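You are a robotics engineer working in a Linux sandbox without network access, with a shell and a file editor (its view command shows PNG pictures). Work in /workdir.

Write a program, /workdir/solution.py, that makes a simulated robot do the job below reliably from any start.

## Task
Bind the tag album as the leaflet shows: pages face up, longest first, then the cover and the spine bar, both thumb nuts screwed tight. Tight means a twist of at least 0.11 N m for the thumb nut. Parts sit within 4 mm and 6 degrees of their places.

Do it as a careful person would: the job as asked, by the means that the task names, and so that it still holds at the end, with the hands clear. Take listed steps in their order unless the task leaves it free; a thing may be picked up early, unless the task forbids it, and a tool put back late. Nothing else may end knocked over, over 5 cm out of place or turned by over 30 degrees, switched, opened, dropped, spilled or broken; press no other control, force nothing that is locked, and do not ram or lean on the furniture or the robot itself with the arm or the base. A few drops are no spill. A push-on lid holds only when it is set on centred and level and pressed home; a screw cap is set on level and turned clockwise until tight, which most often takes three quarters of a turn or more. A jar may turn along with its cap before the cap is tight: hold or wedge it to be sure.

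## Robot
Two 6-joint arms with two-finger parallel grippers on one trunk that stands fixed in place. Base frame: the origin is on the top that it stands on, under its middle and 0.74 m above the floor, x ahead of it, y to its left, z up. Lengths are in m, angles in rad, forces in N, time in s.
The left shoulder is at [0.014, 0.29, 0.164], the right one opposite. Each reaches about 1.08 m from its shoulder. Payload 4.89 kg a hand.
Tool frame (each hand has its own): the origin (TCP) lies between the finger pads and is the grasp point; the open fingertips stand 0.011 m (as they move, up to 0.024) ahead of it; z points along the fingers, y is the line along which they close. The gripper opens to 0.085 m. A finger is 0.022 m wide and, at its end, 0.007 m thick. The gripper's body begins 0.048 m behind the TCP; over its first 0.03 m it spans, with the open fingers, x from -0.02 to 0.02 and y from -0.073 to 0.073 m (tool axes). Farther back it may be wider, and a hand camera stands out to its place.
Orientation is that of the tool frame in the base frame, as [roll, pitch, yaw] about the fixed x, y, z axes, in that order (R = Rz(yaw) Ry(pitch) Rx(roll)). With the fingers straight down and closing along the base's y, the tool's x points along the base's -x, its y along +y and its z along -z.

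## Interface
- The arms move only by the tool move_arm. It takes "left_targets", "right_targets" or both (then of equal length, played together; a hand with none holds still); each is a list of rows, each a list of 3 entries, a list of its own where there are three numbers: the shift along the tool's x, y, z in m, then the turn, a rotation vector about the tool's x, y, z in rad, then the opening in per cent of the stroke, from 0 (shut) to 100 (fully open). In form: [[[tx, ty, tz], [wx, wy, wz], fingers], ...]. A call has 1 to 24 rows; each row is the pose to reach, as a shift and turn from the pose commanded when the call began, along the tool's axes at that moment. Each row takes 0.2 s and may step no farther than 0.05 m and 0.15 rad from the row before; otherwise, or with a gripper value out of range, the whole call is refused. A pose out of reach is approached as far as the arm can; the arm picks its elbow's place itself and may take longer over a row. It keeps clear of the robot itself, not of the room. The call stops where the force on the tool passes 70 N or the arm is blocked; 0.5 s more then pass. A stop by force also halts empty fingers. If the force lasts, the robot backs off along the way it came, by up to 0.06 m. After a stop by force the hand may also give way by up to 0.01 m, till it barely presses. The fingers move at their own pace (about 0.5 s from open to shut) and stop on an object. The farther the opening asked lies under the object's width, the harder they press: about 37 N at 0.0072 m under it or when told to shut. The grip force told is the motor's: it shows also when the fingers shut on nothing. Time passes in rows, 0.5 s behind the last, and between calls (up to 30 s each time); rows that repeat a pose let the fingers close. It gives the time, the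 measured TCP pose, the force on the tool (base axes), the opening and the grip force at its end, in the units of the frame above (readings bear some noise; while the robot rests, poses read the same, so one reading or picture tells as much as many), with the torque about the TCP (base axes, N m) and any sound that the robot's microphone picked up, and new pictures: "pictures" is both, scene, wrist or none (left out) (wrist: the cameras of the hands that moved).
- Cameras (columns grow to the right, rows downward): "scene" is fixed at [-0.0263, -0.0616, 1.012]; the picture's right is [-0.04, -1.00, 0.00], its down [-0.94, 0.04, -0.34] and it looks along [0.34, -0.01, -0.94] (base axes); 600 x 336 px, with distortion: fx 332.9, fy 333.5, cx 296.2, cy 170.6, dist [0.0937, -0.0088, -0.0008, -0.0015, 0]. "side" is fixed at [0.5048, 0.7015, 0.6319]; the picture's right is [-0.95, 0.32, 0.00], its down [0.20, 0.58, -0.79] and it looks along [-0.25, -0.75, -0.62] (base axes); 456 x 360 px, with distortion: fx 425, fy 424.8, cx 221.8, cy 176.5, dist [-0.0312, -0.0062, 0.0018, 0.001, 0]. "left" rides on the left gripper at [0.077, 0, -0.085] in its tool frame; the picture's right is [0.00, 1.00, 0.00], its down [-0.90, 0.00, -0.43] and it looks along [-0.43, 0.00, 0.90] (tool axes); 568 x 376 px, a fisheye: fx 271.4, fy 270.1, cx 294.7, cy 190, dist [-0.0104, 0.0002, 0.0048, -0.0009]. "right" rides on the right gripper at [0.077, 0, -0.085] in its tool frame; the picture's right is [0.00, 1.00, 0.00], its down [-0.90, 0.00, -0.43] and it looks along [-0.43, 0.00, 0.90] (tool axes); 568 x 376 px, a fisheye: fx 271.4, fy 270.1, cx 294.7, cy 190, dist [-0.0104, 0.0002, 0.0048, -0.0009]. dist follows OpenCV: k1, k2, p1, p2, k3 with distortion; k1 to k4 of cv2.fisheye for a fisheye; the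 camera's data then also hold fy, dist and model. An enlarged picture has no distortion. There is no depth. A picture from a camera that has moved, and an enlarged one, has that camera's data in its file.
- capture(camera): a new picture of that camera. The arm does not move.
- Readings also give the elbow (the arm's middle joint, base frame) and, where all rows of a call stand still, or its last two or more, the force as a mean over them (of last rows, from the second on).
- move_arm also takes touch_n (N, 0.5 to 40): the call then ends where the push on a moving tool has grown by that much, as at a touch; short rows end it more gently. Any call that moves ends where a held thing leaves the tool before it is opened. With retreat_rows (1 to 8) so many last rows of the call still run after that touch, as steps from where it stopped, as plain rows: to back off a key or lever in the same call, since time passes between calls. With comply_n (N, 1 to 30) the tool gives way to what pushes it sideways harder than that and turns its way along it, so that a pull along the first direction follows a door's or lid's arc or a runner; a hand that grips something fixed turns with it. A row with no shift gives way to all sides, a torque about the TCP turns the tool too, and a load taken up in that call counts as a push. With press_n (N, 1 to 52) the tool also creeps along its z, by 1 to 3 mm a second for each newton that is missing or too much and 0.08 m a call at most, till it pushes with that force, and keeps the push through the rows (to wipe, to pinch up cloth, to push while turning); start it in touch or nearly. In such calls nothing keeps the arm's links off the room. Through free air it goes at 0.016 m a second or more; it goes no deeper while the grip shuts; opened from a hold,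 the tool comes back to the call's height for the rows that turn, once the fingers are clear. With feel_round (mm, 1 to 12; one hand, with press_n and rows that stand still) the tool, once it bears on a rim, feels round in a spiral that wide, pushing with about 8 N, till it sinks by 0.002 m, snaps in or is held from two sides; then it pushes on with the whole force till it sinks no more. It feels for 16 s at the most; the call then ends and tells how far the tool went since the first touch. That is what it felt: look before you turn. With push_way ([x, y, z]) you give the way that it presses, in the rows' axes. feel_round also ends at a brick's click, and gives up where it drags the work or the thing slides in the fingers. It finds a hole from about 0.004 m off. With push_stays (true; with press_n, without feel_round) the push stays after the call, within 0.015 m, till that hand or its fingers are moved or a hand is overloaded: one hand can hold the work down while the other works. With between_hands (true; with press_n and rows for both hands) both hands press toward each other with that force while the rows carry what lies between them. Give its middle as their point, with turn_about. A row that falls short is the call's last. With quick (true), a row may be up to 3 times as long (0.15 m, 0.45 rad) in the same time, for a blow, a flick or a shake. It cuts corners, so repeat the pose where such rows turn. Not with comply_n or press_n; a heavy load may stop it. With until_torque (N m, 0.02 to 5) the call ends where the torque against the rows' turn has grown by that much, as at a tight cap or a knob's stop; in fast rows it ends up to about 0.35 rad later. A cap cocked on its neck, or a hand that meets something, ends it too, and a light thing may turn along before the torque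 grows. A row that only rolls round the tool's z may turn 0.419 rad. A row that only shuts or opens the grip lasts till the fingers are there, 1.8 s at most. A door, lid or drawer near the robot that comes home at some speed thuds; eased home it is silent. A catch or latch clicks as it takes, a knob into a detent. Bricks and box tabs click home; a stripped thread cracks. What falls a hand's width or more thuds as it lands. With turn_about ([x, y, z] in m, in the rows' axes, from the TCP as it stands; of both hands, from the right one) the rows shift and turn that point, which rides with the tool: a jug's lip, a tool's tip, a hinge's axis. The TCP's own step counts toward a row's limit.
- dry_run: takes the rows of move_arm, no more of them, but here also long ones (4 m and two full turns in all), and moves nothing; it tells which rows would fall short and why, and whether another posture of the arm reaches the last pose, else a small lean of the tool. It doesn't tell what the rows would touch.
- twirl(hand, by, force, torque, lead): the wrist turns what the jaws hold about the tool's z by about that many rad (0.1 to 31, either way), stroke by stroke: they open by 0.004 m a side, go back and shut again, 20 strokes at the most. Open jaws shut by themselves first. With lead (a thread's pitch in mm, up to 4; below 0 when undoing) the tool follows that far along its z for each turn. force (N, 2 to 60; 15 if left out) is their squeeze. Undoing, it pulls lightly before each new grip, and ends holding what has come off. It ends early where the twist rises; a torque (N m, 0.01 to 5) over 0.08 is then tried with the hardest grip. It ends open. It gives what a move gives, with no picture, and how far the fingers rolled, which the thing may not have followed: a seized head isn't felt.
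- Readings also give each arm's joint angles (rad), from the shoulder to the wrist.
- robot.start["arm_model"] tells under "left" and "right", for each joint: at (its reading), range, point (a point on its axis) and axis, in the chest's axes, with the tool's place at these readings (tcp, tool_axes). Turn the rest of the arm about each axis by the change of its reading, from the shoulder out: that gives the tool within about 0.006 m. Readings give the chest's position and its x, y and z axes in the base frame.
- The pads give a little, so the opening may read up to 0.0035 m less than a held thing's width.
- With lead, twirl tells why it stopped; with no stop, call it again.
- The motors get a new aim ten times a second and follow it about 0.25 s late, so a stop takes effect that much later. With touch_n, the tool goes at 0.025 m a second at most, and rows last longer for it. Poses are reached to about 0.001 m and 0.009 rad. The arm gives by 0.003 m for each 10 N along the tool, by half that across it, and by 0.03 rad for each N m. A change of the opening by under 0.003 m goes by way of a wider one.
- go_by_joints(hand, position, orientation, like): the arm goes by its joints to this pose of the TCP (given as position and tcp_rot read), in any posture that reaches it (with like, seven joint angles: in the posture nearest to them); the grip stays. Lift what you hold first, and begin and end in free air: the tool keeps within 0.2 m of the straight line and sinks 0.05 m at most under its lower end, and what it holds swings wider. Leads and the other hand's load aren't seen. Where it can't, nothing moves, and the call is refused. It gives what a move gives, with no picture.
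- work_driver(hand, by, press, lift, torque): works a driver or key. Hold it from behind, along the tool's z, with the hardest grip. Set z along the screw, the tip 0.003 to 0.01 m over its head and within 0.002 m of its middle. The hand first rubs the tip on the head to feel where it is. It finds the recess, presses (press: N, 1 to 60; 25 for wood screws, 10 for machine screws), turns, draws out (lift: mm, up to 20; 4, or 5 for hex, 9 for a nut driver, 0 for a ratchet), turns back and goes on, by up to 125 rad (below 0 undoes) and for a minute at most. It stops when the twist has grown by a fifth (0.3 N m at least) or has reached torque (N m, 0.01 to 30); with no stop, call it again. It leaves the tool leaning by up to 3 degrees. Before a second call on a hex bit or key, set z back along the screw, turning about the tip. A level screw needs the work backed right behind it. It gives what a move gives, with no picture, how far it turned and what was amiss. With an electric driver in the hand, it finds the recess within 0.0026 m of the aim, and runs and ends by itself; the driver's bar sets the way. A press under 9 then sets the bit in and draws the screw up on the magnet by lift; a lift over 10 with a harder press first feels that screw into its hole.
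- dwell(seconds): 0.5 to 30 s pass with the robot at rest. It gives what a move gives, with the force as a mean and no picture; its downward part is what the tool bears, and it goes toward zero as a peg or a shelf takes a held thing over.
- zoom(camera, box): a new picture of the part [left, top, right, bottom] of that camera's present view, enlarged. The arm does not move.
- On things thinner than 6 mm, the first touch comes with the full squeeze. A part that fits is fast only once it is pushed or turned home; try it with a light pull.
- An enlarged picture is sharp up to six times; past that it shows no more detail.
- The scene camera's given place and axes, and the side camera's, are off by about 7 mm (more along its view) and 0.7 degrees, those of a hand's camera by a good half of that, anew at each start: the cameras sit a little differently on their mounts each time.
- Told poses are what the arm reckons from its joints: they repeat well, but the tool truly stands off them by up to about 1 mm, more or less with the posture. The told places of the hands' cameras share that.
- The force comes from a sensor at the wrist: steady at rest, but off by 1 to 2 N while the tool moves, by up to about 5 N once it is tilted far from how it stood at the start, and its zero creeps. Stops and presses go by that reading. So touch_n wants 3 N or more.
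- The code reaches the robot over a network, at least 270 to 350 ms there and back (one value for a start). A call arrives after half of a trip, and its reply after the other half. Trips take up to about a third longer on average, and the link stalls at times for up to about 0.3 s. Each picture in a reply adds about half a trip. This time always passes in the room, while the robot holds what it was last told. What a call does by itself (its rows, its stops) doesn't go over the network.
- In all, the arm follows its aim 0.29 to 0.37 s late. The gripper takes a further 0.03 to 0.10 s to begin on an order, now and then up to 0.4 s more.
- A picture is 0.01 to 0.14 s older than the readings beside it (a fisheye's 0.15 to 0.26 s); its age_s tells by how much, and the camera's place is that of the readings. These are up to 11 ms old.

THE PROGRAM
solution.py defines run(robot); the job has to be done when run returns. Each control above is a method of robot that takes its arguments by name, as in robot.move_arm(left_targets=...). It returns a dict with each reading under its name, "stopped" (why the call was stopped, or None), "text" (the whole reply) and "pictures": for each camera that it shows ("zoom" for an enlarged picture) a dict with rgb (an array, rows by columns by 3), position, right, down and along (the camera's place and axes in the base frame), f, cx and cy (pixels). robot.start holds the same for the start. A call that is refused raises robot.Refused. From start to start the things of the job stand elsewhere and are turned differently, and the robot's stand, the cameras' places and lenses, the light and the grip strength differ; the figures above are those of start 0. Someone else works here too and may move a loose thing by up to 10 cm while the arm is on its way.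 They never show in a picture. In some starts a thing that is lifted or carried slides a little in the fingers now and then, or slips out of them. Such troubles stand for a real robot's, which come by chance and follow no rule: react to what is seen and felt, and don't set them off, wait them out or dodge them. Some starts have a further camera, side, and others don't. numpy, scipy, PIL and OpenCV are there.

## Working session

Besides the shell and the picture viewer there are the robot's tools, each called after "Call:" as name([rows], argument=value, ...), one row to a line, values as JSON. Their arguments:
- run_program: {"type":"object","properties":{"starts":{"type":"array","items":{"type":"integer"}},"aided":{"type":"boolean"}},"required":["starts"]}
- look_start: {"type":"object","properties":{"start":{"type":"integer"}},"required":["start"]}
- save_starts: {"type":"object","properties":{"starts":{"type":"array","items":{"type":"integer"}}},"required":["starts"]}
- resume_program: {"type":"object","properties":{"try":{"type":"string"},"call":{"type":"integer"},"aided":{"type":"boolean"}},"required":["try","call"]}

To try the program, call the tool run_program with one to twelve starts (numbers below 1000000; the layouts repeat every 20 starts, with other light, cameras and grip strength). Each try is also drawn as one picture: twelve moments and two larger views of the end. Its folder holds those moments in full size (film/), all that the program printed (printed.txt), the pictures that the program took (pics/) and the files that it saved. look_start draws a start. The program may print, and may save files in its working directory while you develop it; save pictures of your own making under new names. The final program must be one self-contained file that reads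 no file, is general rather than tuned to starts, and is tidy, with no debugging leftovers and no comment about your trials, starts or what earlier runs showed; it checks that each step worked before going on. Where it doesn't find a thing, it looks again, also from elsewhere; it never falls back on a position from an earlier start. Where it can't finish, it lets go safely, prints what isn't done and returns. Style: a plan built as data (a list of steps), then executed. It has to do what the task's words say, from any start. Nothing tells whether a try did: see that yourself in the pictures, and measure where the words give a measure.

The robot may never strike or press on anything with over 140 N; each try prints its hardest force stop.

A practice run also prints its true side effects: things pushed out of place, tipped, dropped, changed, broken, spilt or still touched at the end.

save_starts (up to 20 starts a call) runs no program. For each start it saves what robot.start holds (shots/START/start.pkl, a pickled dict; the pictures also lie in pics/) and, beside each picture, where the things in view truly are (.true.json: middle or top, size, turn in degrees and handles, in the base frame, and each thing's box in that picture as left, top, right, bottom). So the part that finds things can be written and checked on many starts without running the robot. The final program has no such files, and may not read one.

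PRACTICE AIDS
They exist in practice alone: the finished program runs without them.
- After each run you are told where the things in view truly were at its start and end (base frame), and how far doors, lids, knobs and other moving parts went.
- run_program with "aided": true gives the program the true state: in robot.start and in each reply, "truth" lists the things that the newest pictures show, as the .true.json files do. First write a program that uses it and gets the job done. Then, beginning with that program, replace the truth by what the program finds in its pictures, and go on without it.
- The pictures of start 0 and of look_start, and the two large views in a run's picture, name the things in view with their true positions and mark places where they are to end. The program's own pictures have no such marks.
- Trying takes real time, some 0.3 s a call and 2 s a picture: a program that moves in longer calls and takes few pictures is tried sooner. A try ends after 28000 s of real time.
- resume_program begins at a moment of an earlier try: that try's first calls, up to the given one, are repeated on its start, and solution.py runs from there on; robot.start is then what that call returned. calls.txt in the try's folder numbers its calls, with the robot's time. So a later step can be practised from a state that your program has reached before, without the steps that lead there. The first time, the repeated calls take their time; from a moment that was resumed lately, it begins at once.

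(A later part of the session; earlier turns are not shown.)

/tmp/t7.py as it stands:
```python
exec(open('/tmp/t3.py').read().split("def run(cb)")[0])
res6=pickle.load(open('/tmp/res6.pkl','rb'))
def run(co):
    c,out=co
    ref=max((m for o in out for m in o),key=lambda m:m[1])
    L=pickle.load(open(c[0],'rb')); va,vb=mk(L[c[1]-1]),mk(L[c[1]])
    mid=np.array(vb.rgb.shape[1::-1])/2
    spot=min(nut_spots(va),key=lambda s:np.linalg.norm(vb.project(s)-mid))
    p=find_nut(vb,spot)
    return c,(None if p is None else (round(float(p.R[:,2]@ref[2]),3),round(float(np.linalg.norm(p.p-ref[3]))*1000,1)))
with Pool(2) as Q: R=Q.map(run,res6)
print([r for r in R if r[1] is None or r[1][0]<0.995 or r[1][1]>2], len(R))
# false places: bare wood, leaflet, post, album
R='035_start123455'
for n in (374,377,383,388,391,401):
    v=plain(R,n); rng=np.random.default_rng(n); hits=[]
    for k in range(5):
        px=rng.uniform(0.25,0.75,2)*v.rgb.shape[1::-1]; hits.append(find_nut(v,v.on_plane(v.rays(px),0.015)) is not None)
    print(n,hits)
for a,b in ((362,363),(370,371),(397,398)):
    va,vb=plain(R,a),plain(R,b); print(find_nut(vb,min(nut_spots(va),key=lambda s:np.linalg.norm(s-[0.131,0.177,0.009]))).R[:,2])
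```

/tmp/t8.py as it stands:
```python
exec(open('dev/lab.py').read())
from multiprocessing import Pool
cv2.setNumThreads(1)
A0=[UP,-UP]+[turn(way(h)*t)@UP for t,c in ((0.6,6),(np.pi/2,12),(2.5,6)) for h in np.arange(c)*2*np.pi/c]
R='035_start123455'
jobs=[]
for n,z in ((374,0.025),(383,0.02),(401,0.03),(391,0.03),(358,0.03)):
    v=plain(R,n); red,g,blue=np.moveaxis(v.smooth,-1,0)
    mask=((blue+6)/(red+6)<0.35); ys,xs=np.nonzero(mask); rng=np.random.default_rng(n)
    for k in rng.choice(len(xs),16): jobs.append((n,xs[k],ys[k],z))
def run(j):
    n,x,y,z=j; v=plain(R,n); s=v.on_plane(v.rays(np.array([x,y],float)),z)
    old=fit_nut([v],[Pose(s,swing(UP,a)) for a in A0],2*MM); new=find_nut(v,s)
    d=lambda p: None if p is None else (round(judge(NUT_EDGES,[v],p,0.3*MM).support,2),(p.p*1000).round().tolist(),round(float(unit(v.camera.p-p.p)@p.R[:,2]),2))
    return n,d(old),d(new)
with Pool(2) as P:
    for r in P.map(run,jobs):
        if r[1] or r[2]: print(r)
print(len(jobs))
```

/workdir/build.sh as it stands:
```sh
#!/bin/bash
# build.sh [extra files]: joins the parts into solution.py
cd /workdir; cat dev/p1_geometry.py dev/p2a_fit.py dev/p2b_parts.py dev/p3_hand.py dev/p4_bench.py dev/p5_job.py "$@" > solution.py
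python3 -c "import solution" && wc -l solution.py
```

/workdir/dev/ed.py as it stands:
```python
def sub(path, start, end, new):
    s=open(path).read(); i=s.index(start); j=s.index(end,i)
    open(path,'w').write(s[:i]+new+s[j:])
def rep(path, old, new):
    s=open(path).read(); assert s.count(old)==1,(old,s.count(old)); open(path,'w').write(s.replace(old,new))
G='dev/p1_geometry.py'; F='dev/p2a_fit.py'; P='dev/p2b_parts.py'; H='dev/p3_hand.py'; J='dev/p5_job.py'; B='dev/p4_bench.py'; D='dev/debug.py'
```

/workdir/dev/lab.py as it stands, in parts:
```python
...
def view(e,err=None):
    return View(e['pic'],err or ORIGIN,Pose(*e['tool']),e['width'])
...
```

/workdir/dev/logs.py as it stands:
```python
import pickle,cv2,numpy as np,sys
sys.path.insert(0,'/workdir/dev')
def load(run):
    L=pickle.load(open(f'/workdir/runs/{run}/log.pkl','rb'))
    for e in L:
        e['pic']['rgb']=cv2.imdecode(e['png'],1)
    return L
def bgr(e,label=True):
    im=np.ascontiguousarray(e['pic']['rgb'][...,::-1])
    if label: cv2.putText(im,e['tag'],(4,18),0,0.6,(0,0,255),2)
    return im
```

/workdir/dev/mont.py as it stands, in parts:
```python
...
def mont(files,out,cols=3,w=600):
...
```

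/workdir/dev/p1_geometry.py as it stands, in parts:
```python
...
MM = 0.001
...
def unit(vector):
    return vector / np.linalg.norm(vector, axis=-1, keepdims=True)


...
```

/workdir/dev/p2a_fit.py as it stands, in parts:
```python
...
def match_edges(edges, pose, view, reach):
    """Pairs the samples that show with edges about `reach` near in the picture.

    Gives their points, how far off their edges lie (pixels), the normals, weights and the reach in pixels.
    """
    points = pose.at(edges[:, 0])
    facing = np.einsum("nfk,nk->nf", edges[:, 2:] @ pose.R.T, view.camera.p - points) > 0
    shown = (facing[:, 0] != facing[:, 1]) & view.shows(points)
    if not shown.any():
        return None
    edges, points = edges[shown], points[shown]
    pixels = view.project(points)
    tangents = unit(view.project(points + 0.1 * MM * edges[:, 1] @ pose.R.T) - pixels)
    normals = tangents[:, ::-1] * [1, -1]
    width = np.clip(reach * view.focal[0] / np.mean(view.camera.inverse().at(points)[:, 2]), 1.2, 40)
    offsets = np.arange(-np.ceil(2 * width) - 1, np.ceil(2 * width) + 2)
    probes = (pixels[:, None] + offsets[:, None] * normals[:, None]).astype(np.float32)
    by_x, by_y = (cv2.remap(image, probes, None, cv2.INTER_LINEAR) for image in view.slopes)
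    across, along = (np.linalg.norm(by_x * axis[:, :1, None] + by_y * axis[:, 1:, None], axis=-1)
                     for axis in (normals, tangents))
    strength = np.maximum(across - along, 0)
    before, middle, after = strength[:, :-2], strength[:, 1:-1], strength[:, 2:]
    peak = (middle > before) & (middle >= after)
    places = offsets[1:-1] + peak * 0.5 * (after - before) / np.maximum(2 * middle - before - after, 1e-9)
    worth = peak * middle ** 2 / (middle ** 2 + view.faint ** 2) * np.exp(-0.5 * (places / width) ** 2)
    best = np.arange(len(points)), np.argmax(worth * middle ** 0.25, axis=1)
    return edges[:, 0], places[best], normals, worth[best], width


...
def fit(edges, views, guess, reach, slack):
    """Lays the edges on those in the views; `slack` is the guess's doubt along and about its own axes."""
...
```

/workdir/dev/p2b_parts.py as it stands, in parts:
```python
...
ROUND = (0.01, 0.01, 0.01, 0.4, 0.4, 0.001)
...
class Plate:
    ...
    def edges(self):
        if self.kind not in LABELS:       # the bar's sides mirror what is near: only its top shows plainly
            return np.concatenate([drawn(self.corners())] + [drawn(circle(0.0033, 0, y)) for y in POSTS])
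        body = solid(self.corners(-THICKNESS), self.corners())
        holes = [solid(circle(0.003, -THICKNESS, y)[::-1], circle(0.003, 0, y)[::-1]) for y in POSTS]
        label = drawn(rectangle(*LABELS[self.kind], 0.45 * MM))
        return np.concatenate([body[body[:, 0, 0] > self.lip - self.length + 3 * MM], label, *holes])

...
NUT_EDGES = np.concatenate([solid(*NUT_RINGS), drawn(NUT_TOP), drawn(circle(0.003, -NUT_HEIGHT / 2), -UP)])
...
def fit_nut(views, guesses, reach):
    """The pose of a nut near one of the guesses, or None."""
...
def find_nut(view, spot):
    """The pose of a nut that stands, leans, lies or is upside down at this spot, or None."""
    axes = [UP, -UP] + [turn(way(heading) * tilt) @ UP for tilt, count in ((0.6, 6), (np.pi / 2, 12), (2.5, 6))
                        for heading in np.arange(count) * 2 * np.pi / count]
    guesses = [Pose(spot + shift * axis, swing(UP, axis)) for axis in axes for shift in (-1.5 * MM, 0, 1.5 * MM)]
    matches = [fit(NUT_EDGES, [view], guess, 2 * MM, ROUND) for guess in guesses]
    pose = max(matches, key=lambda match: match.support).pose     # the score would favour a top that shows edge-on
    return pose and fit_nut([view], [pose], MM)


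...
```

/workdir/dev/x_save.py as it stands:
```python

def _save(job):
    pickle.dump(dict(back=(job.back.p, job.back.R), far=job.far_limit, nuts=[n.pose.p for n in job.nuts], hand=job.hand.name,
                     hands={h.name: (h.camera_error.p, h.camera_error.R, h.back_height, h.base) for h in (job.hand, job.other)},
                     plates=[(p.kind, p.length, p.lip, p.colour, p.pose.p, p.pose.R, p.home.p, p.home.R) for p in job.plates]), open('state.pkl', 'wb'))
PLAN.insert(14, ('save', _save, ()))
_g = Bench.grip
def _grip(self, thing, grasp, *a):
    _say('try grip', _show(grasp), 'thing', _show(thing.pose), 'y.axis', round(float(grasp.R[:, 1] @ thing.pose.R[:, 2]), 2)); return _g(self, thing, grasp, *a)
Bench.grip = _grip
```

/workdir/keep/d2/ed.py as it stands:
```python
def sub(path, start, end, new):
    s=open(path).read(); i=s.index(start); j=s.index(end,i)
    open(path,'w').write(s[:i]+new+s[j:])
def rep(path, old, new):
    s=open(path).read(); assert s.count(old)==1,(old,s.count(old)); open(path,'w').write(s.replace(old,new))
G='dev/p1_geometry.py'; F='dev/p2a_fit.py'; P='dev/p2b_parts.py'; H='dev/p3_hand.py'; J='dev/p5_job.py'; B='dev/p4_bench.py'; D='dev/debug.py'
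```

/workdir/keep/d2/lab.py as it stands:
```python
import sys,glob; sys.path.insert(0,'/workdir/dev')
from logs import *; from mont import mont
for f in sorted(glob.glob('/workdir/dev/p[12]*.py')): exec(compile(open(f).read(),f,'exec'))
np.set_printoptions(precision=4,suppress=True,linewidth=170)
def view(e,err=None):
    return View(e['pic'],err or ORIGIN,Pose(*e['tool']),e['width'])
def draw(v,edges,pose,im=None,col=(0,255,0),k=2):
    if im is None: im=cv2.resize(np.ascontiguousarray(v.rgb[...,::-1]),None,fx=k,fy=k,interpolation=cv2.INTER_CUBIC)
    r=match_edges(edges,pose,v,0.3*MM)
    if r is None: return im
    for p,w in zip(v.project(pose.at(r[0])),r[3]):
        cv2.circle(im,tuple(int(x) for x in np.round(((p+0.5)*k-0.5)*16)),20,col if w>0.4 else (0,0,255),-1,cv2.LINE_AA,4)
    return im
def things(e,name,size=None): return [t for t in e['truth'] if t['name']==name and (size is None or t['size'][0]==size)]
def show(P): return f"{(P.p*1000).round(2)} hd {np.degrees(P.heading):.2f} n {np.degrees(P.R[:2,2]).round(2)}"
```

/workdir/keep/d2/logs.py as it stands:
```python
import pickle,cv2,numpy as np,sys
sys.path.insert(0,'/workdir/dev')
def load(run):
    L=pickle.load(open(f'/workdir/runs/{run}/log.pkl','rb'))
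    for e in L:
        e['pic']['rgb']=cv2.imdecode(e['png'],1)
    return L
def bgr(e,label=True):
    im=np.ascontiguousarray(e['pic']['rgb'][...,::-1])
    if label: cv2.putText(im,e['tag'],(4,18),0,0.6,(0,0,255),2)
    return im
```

```bash
cd /workdir && python3 - <<'E'
exec(open('dev/ed.py').read())
rep(F,'''    facing = np.einsum("nfk,nk->nf", edges[:, 2:] @ pose.R.T, view.camera.p - points) > 0
''','''    least = np.where(edges[:, 3].any(axis=1, keepdims=True), 0, 0.15)     # a drawn line does not show edge-on
    facing = np.einsum("nfk,nk->nf", edges[:, 2:] @ pose.R.T, unit(view.camera.p - points)) > least
''')
rep(P,'''    matches = [fit(NUT_EDGES, [view], guess, 2 * MM, ROUND) for guess in guesses]
    pose = max(matches, key=lambda match: match.support).pose     # the score would favour a top that shows edge-on
    return pose and fit_nut([view], [pose], MM)
''','''    return fit_nut([view], guesses, 2 * MM)
''')
E
export OMP_NUM_THREADS=1 OPENBLAS_NUM_THREADS=1; python3 /tmp/t8.py; python3 /tmp/t7.py
```

```text
(374, (0.74, [297.0, 47.0, 28.0], 0.0), (0.73, [297.0, 47.0, 29.0], -0.0))
(374, (0.69, [297.0, 48.0, 29.0], 0.02), (0.73, [297.0, 47.0, 28.0], 0.02))
(383, None, (0.69, [494.0, -69.0, 29.0], 0.06))
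(383, (0.72, [495.0, -61.0, 28.0], -0.06), (0.72, [495.0, -61.0, 28.0], -0.06))
(383, (0.68, [496.0, -61.0, 25.0], -0.03), (0.74, [495.0, -61.0, 28.0], -0.06))
(383, None, (0.71, [495.0, -61.0, 26.0], 0.04))
(383, (0.69, [494.0, -54.0, 29.0], 0.06), (0.73, [494.0, -61.0, 29.0], -0.03))
(401, None, (0.76, [296.0, 162.0, 45.0], 0.86))
(401, (0.76, [296.0, 162.0, 46.0], 0.86), (0.76, [296.0, 162.0, 46.0], 0.87))
(391, (0.68, [296.0, 150.0, 30.0], 0.36), (0.68, [296.0, 150.0, 30.0], 0.36))
(391, (0.68, [296.0, 150.0, 30.0], 0.35), (0.68, [296.0, 150.0, 30.0], 0.35))
(358, (0.7, [294.0, 67.0, 39.0], 0.04), (0.7, [294.0, 67.0, 39.0], 0.04))
(358, (0.76, [296.0, 163.0, 46.0], 0.97), (0.76, [296.0, 163.0, 46.0], 0.97))
80
25
[] 123
374 [False, False, False, False, False]
377 [False, False, False, False, False]
383 [False, False, False, False, False]
388 [False, False, False, False, False]
391 [False, False, False, False, False]
401 [False, False, False, False, False]
[-0.7662  0.6425  0.0042]
[-0.7653  0.6437  0.0042]
[-0.7662  0.6426  0.0044]
```

```bash
cd /workdir && awk 'length>120 {print FILENAME": "FNR}' dev/p*.py; ./build.sh dev/debug.py dev/x_save.py
```

```text
1764 solution.py
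```

Call:
run_program(starts=[10015,10135,10255,10010,10006,10375], aided=false)

```text
start 10015: the program ran to its end; ended at 1057 s after 503 calls; force stops 0; side effects: none; picture: runs/036_start10015/film.png
truly, at the start (base frame, m): album page middle [0.205, -0.12, 0.019], turned -90.0 degrees; album page middle [0.305, 0.31, 0.019], turned -90.0 degrees; album page middle [0.405, -0.12, 0.019], turned -90.0 degrees; album page middle [0.205, 0.31, 0.019], turned -90.0 degrees; album page middle [0.305, -0.12, 0.019], turned -90.0 degrees; album page middle [0.405, 0.31, 0.019], turned -90.0 degrees; album cover middle [0.39, 0.095, 0.019], turned -90.0 degrees; spine bar middle [0.195, 0.145, 0.019], turned 0.0 degrees; thumb nut middle [0.131, 0.177, 0.009], turned -131.0 degrees; thumb nut middle [0.095, 0.105, 0.007], turned 31.0 degrees; tag album leaflet middle [0.57, 0.095, 0.133], turned -90.0 degrees; green paper pad middle [0.585, -0.25, 0.008], turned -90.0 degrees; tag album board middle [0.305, 0.095, 0.009], turned -90.0 degrees; white paper pad middle [0.585, 0.44, 0.015], turned -91.0 degrees; album back middle [0.275, 0.095, 0.031], turned -90.0 degrees; orange paper pad middle [0.585, -0.42, 0.013], turned -89.0 degrees
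truly, at the end (base frame, m): album page middle [0.276, 0.1, 0.016], turned -90.0 degrees; album page middle [0.276, 0.104, 0.02], turned -90.0 degrees; album page middle [0.276, 0.109, 0.024], turned -90.0 degrees; album page middle [0.276, 0.115, 0.028], turned -90.0 degrees; album page middle [0.276, 0.119, 0.032], turned -90.0 degrees; album page middle [0.276, 0.124, 0.036], turned -90.0 degrees; album cover middle [0.276, 0.129, 0.04], turned -90.0 degrees; spine bar middle [0.276, 0.167, 0.044], turned -90.0 degrees; thumb nut middle [0.294, 0.167, 0.053], turned 8.0 degrees; thumb nut middle [0.258, 0.168, 0.053], turned -15.0 degrees; green paper pad middle [0.585, -0.25, 0.008], turned -90.0 degrees; tag album leaflet middle [0.57, 0.095, 0.133], turned -90.0 degrees; orange paper pad middle [0.585, -0.42, 0.013], turned -89.0 degrees; tag album board middle [0.305, 0.095, 0.009], turned -90.0 degrees; album back middle [0.275, 0.095, 0.031], turned -90.0 degrees
[468s #320] trouble (screw the first nut tight): the nut is no longer where it was
last: [1057s #503] done: take the hand away

start 10135: the program ran to its end; ended at 1021 s after 498 calls; force stops 0; side effects: none; picture: runs/036_start10135/film.png
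truly, at the start (base frame, m): album page middle [0.205, -0.12, 0.019], turned -90.0 degrees; album page middle [0.305, 0.31, 0.019], turned -90.0 degrees; album page middle [0.405, -0.12, 0.019], turned -90.0 degrees; album page middle [0.205, 0.31, 0.019], turned -90.0 degrees; album page middle [0.305, -0.12, 0.019], turned -90.0 degrees; album page middle [0.405, 0.31, 0.019], turned -90.0 degrees; album cover middle [0.39, 0.095, 0.019], turned -90.0 degrees; spine bar middle [0.195, 0.145, 0.019], turned 0.0 degrees; thumb nut middle [0.131, 0.177, 0.009], turned -131.0 degrees; thumb nut middle [0.095, 0.105, 0.007], turned 31.0 degrees; tag album leaflet middle [0.57, 0.095, 0.133], turned -90.0 degrees; green paper pad middle [0.585, -0.25, 0.008], turned -90.0 degrees; white paper pad middle [0.585, 0.44, 0.015], turned -91.0 degrees; orange paper pad middle [0.585, -0.42, 0.013], turned -89.0 degrees; tag album board middle [0.305, 0.095, 0.009], turned -90.0 degrees; album back middle [0.275, 0.095, 0.031], turned -90.0 degrees
truly, at the end (base frame, m): album page middle [0.276, 0.099, 0.016], turned -90.0 degrees; album page middle [0.276, 0.104, 0.02], turned -89.0 degrees; album page middle [0.276, 0.109, 0.024], turned -89.0 degrees; album page middle [0.276, 0.114, 0.028], turned -89.0 degrees; album page middle [0.276, 0.119, 0.032], turned -89.0 degrees; album page middle [0.276, 0.124, 0.036], turned -89.0 degrees; album cover middle [0.276, 0.129, 0.04], turned -89.0 degrees; spine bar middle [0.276, 0.167, 0.044], turned -90.0 degrees; thumb nut middle [0.258, 0.168, 0.053], turned 11.0 degrees; thumb nut middle [0.294, 0.167, 0.053], turned -7.0 degrees; green paper pad middle [0.585, -0.25, 0.008], turned -90.0 degrees; tag album leaflet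 middle [0.57, 0.095, 0.133], turned -90.0 degrees; orange paper pad middle [0.585, -0.42, 0.013], turned -89.0 degrees; tag album board middle [0.305, 0.095, 0.009], turned -90.0 degrees; album back middle [0.275, 0.095, 0.031], turned -90.0 degrees
last: [1020s #498] done: take the hand away

start 10255: the program ran to its end; ended at 652 s after 448 calls; force stops 0; side effects: none; picture: runs/036_start10255/film.png
truly, at the start (base frame, m): album page middle [0.205, -0.12, 0.019], turned -90.0 degrees; album page middle [0.305, 0.31, 0.019], turned -90.0 degrees; album page middle [0.405, -0.12, 0.019], turned -90.0 degrees; album page middle [0.205, 0.31, 0.019], turned -90.0 degrees; album page middle [0.305, -0.12, 0.019], turned -90.0 degrees; album page middle [0.405, 0.31, 0.019], turned -90.0 degrees; album cover middle [0.39, 0.095, 0.019], turned -90.0 degrees; spine bar middle [0.195, 0.145, 0.019], turned 0.0 degrees; thumb nut middle [0.131, 0.177, 0.009], turned -131.0 degrees; thumb nut middle [0.095, 0.105, 0.007], turned 31.0 degrees; tag album leaflet middle [0.57, 0.095, 0.133], turned -90.0 degrees; green paper pad middle [0.585, -0.25, 0.008], turned -90.0 degrees; white paper pad middle [0.585, 0.44, 0.015], turned -91.0 degrees; orange paper pad middle [0.585, -0.42, 0.013], turned -89.0 degrees; blue paper pad middle [0.585, 0.61, 0.011], turned -91.0 degrees; tag album board middle [0.305, 0.095, 0.009], turned -90.0 degrees
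truly, at the end (base frame, m): album page middle [0.276, 0.1, 0.016], turned -90.0 degrees; album page middle [0.276, 0.105, 0.02], turned -90.0 degrees; album page middle [0.275, 0.111, 0.024], turned -90.0 degrees; album page middle [0.276, 0.115, 0.028], turned -90.0 degrees; album page middle [0.275, 0.121, 0.032], turned -90.0 degrees; album page middle [0.275, 0.126, 0.036], turned -90.0 degrees; album cover middle [0.275, 0.131, 0.04], turned -91.0 degrees; spine bar middle [0.275, 0.169, 0.044], turned -90.0 degrees; thumb nut middle [0.131, 0.177, 0.009], turned -131.0 degrees; thumb nut middle [0.075, 0.088, 0.007], turned -125.0 degrees; green paper pad middle [0.585, -0.25, 0.008], turned -90.0 degrees; tag album leaflet middle [0.57, 0.095, 0.133], turned -90.0 degrees; orange paper pad middle [0.585, -0.42, 0.013], turned -89.0 degrees; tag album board middle [0.305, 0.095, 0.009], turned -90.0 degrees; album back middle [0.275, 0.096, 0.031], turned -90.0 degrees
[375s #248] trouble (screw the first nut tight): the part slipped out of the fingers
[396s #266] trouble (screw the first nut tight): the nut is no longer where it was
[424s #290] trouble (screw the first nut tight): the nut is no longer where it was
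[463s #310] trouble (screw the first nut tight): the nut is no longer where it was
[490s #333] trouble (screw the first nut tight): the nut is no longer where it was
[521s #353] trouble (screw the first nut tight): the nut is no longer where it was
[550s #377] trouble (screw the first nut tight): the nut is no longer where it was
[578s #401] trouble (screw the first nut tight): the nut is no longer where it was
[617s #421] trouble (screw the first nut tight): the nut is no longer where it was
[643s #444] trouble (screw the first nut tight): the nut is no longer where it was
[643s #444] NOT DONE: screw the first nut tight; screw the second nut tight; check the first nut again; take the hand away
last: [652s #448] done: take the hand away

start 10010: the program ran to its end; ended at 937 s after 432 calls; force stops 0; side effects: none; picture: runs/036_start10010/film.png
truly, at the start (base frame, m): album page middle [0.255, -0.12, 0.019], turned -90.0 degrees; album page middle [0.355, 0.31, 0.019], turned -90.0 degrees; album page middle [0.455, -0.12, 0.019], turned -90.0 degrees; album page middle [0.255, 0.31, 0.019], turned -90.0 degrees; album page middle [0.355, -0.12, 0.019], turned -90.0 degrees; album page middle [0.455, 0.31, 0.019], turned -90.0 degrees; album cover middle [0.44, 0.095, 0.019], turned -90.0 degrees; spine bar middle [0.245, 0.145, 0.019], turned 0.0 degrees; thumb nut middle [0.444, 0.225, 0.015], turned -48.0 degrees; thumb nut middle [0.182, 0.174, 0.009], turned -95.0 degrees; green paper pad middle [0.635, -0.25, 0.008], turned -90.0 degrees; white paper pad middle [0.635, 0.44, 0.015], turned -91.0 degrees; tag album leaflet middle [0.62, 0.095, 0.133], turned -90.0 degrees; orange paper pad middle [0.635, -0.42, 0.013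], turned -89.0 degrees; blue paper pad middle [0.635, 0.61, 0.011], turned -91.0 degrees; tag album board middle [0.355, 0.095, 0.009], turned -90.0 degrees
truly, at the end (base frame, m): album page middle [0.326, 0.1, 0.016], turned -90.0 degrees; album page middle [0.326, 0.106, 0.02], turned -89.0 degrees; album page middle [0.327, 0.111, 0.024], turned -89.0 degrees; album page middle [0.326, 0.116, 0.028], turned -90.0 degrees; album page middle [0.326, 0.121, 0.032], turned -90.0 degrees; album page middle [0.325, 0.126, 0.036], turned -90.0 degrees; album cover middle [0.326, 0.131, 0.04], turned -90.0 degrees; spine bar middle [0.325, 0.168, 0.044], turned -90.0 degrees; thumb nut middle [0.308, 0.169, 0.053], turned -134.0 degrees; thumb nut middle [0.344, 0.169, 0.053], turned 144.0 degrees; green paper pad middle [0.635, -0.25, 0.008], turned -90.0 degrees; tag album board middle [0.355, 0.095, 0.009], turned -90.0 degrees; album back middle [0.326, 0.096, 0.031], turned -90.0 degrees; tag album leaflet middle [0.62, 0.095, 0.133], turned -90.0 degrees; orange paper pad middle [0.635, -0.42, 0.013], turned -89.0 degrees
last: [937s #432] done: take the hand away

start 10006: the program ran to its end; ended at 888 s after 382 calls; force stops 0; side effects: none; picture: runs/036_start10006/film.png
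truly, at the start (base frame, m): album page middle [0.255, -0.12, 0.019], turned -90.0 degrees; album page middle [0.355, 0.31, 0.019], turned -90.0 degrees; album page middle [0.455, -0.12, 0.019], turned -90.0 degrees; album page middle [0.255, 0.31, 0.019], turned -90.0 degrees; album page middle [0.355, -0.12, 0.019], turned -90.0 degrees; album page middle [0.455, 0.31, 0.019], turned -90.0 degrees; album cover middle [0.44, 0.095, 0.019], turned -90.0 degrees; spine bar middle [0.245, 0.145, 0.019], turned 0.0 degrees; thumb nut middle [0.156, 0.169, 0.007], turned -85.0 degrees; thumb nut middle [0.185, -0.011, 0.01], turned -40.0 degrees; green paper pad middle [0.635, -0.25, 0.008], turned -90.0 degrees; tag album leaflet middle [0.62, 0.095, 0.133], turned -90.0 degrees; orange paper pad middle [0.635, -0.42, 0.013], turned -89.0 degrees; tag album board middle [0.355, 0.095, 0.009], turned -90.0 degrees; album back middle [0.325, 0.095, 0.031], turned -90.0 degrees; white paper pad middle [0.635, 0.44, 0.015], turned -91.0 degrees
truly, at the end (base frame, m): album page middle [0.326, 0.1, 0.016], turned -90.0 degrees; album page middle [0.325, 0.104, 0.02], turned -90.0 degrees; album page middle [0.326, 0.109, 0.024], turned -90.0 degrees; album page middle [0.325, 0.115, 0.028], turned -91.0 degrees; album page middle [0.326, 0.12, 0.032], turned -90.0 degrees; album page middle [0.326, 0.125, 0.036], turned -90.0 degrees; album cover middle [0.326, 0.13, 0.04], turned -90.0 degrees; spine bar middle [0.326, 0.167, 0.044], turned -90.0 degrees; thumb nut middle [0.308, 0.168, 0.053], turned -125.0 degrees; thumb nut middle [0.344, 0.167, 0.053], turned 58.0 degrees; green paper pad middle [0.635, -0.25, 0.008], turned -90.0 degrees; tag album board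 middle [0.355, 0.095, 0.009], turned -90.0 degrees; album back middle [0.325, 0.094, 0.031], turned -90.0 degrees; tag album leaflet middle [0.62, 0.095, 0.133], turned -90.0 degrees; orange paper pad middle [0.635, -0.42, 0.013], turned -89.0 degrees
last: [888s #382] done: take the hand away

start 10375: the program ran to its end; ended at 1008 s after 488 calls; force stops 0; side effects: none; picture: runs/036_start10375/film.png
truly, at the start (base frame, m): album page middle [0.205, -0.12, 0.019], turned -90.0 degrees; album page middle [0.305, 0.31, 0.019], turned -90.0 degrees; album page middle [0.405, -0.12, 0.019], turned -90.0 degrees; album page middle [0.205, 0.31, 0.019], turned -90.0 degrees; album page middle [0.305, -0.12, 0.019], turned -90.0 degrees; album page middle [0.405, 0.31, 0.019], turned -90.0 degrees; album cover middle [0.39, 0.095, 0.019], turned -90.0 degrees; spine bar middle [0.195, 0.145, 0.019], turned 0.0 degrees; thumb nut middle [0.131, 0.177, 0.009], turned -131.0 degrees; thumb nut middle [0.095, 0.105, 0.007], turned 31.0 degrees; green paper pad middle [0.585, -0.25, 0.008], turned -90.0 degrees; tag album leaflet middle [0.57, 0.095, 0.133], turned -90.0 degrees; orange paper pad middle [0.585, -0.42, 0.013], turned -89.0 degrees; white paper pad middle [0.585, 0.44, 0.015], turned -91.0 degrees; tag album board middle [0.305, 0.095, 0.009], turned -90.0 degrees; album back middle [0.275, 0.095, 0.031], turned -90.0 degrees
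truly, at the end (base frame, m): album page middle [0.276, 0.1, 0.016], turned -90.0 degrees; album page middle [0.277, 0.105, 0.02], turned -90.0 degrees; album page middle [0.276, 0.11, 0.024], turned -90.0 degrees; album page middle [0.277, 0.116, 0.028], turned -89.0 degrees; album page middle [0.277, 0.121, 0.032], turned -89.0 degrees; album page middle [0.277, 0.126, 0.036], turned -89.0 degrees; album cover middle [0.277, 0.131, 0.04], turned -89.0 degrees; spine bar middle [0.276, 0.169, 0.044], turned -89.0 degrees; thumb nut middle [0.294, 0.168, 0.053], turned 41.0 degrees; thumb nut middle [0.258, 0.169, 0.053], turned -26.0 degrees; green paper pad middle [0.585, -0.25, 0.008], turned -90.0 degrees; tag album leaflet middle [0.57, 0.095, 0.133], turned -90.0 degrees; orange paper pad middle [0.585, -0.42, 0.013], turned -89.0 degrees; tag album board middle [0.305, 0.095, 0.009], turned -90.0 degrees; album back middle [0.275, 0.096, 0.031], turned -90.0 degrees
last: [1008s #488] done: take the hand away
```

```bash
cd /workdir && awk '/put the spine bar on/{f=1} f' runs/036_start10255/dbg.txt | grep -v 'view_album\|check_post' | cut -c1-170 | head -80; python3 - <<'E'
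exec(open('dev/lab.py').read())
L=load('036_start10255')
sel=[e for e in L if e['tag'].endswith(('locate_nut','pick_nut'))]
mont([bgr(e) for e in sel[:24]],'/tmp/m6.png',6,250)
E
```

```text
[354s #231] done: put the spine bar on
[354s #231] done: save
[356s #234] pic50 nut None sup 0.28 
[360s #238] pic52 nut [ 96.3 104.9   6.8] hd 0.0 tilt 0.7 sup 0.84 
[365s #242] pic53 nut [ 96.3 104.9   6.8] hd 0.0 tilt 0.7 sup 0.85 
[367s #243] try grip [ 96.3 104.9  27.3] hd 105.1 tilt 180.0 thing [ 96.3 104.9   6.8] hd 0.0 tilt 0.7 y.axis -0.0
[372s #246] grip tcp [ 96.3 104.7  27.1] hd 105.2 tilt 179.8 w 0.0172 F 20.6 held [ 0.2 -0.  20.3] hd 105.2 tilt 179.3
[375s #248] STOP move_arm stopped in row 3 (right hand): the held thing left the tool; the commanded pose is now the measured one [0.0964 0.1039 0.059 ] w 0.0112
[375s #248] trouble (screw the first nut tight): the part slipped out of the fingers
[377s #249] let_go tcp [ 96.4 103.9  59. ] hd 105.2 tilt 179.7 held [ 0.2 -0.  20.3] hd 105.2 tilt 179.3
[382s #255] pic56 nut None sup 0.28 
[386s #259] pic58 nut [75.7 86.5  5.4] hd 119.2 tilt 177.5 sup 0.90 
[386s #263] choose: tried 4 [85.6 95.2 25.1] hd -138.6 tilt 139.9
[396s #266] pic59 nut None sup 0.83 
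[396s #266] pic59 nut None sup 0.85 
[396s #266] trouble (screw the first nut tight): the nut is no longer where it was
[409s #274] pic62 nut None sup 0.27 
[412s #278] pic64 nut [76.  86.7  5.1] hd 0.0 tilt 177.9 sup 0.92 
[412s #287] choose: tried 9 [84.4 96.9 24.9] hd -129.2 tilt 139.9
[424s #290] pic65 nut None sup 0.84 
[424s #290] pic65 nut None sup 0.85 
[424s #290] trouble (screw the first nut tight): the nut is no longer where it was
[439s #299] pic68 nut None sup 0.28 
[451s #304] pic70 nut [75.  86.7  4.9] hd -0.0 tilt 177.9 sup 0.92 
[451s #306] choose: tried 2 [87.3 91.5 24.7] hd -158.4 tilt 139.9
[463s #310] pic71 nut None sup 0.79 
[463s #310] pic71 nut None sup 0.89 
[463s #310] trouble (screw the first nut tight): the nut is no longer where it was
[475s #318] pic74 nut None sup 0.24 
[479s #322] pic76 nut [76.  87.   5.1] hd 0.0 tilt 177.8 sup 0.91 
[479s #330] choose: tried 8 [84.7 96.9 24.9] hd -131.3 tilt 139.9
[490s #333] pic77 nut None sup 0.79 
[490s #333] pic77 nut None sup 0.87 
[490s #333] trouble (screw the first nut tight): the nut is no longer where it was
[505s #342] pic80 nut None sup 0.32 
[509s #346] pic82 nut [75.  86.5  5. ] hd -0.0 tilt 178.0 sup 0.92 
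[509s #349] choose: tried 3 [87.4 91.2 24.8] hd -159.4 tilt 139.9
[521s #353] pic83 nut None sup 0.76 
[521s #353] pic83 nut None sup 0.89 
[521s #353] trouble (screw the first nut tight): the nut is no longer where it was
[534s #361] pic86 nut None sup 0.28 
[538s #365] pic88 nut [76.  86.7  5.1] hd 0.0 tilt 177.8 sup 0.92 
[538s #374] choose: tried 9 [84.1 97.1 24.9] hd -127.7 tilt 139.9
[550s #377] pic89 nut None sup 0.84 
[550s #377] pic89 nut None sup 0.87 
[550s #377] trouble (screw the first nut tight): the nut is no longer where it was
[562s #385] pic92 nut None sup 0.28 
[566s #389] pic94 nut [76.1 86.6  4.9] hd 0.0 tilt 177.9 sup 0.91 
[566s #398] choose: tried 9 [84.5 96.8 24.7] hd -129.4 tilt 139.9
[578s #401] pic95 nut None sup 0.84 
[578s #401] pic95 nut None sup 0.85 
[578s #401] trouble (screw the first nut tight): the nut is no longer where it was
[593s #410] pic98 nut None sup 0.30 
[605s #415] pic100 nut [74.9 86.7  5. ] hd -0.0 tilt 177.9 sup 0.92 
[605s #417] choose: tried 2 [87.  92.1 24.8] hd -155.8 tilt 139.9
[617s #421] pic101 nut None sup 0.85 
[617s #421] pic101 nut None sup 0.91 
[617s #421] trouble (screw the first nut tight): the nut is no longer where it was
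[628s #429] pic104 nut None sup 0.25 
[632s #433] pic106 nut [76.1 86.8  5. ] hd 0.0 tilt 177.8 sup 0.91 
[632s #441] choose: tried 8 [84.9 96.7 24.8] hd -131.4 tilt 139.9
[643s #444] pic107 nut None sup 0.81 
[643s #444] pic107 nut None sup 0.86 
[643s #444] trouble (screw the first nut tight): the nut is no longer where it was
[643s #444] NOT DONE: screw the first nut tight; screw the second nut tight; check the first nut again; take the hand away
[648s #447] done: let go
[652s #448] done: take the hand away
```

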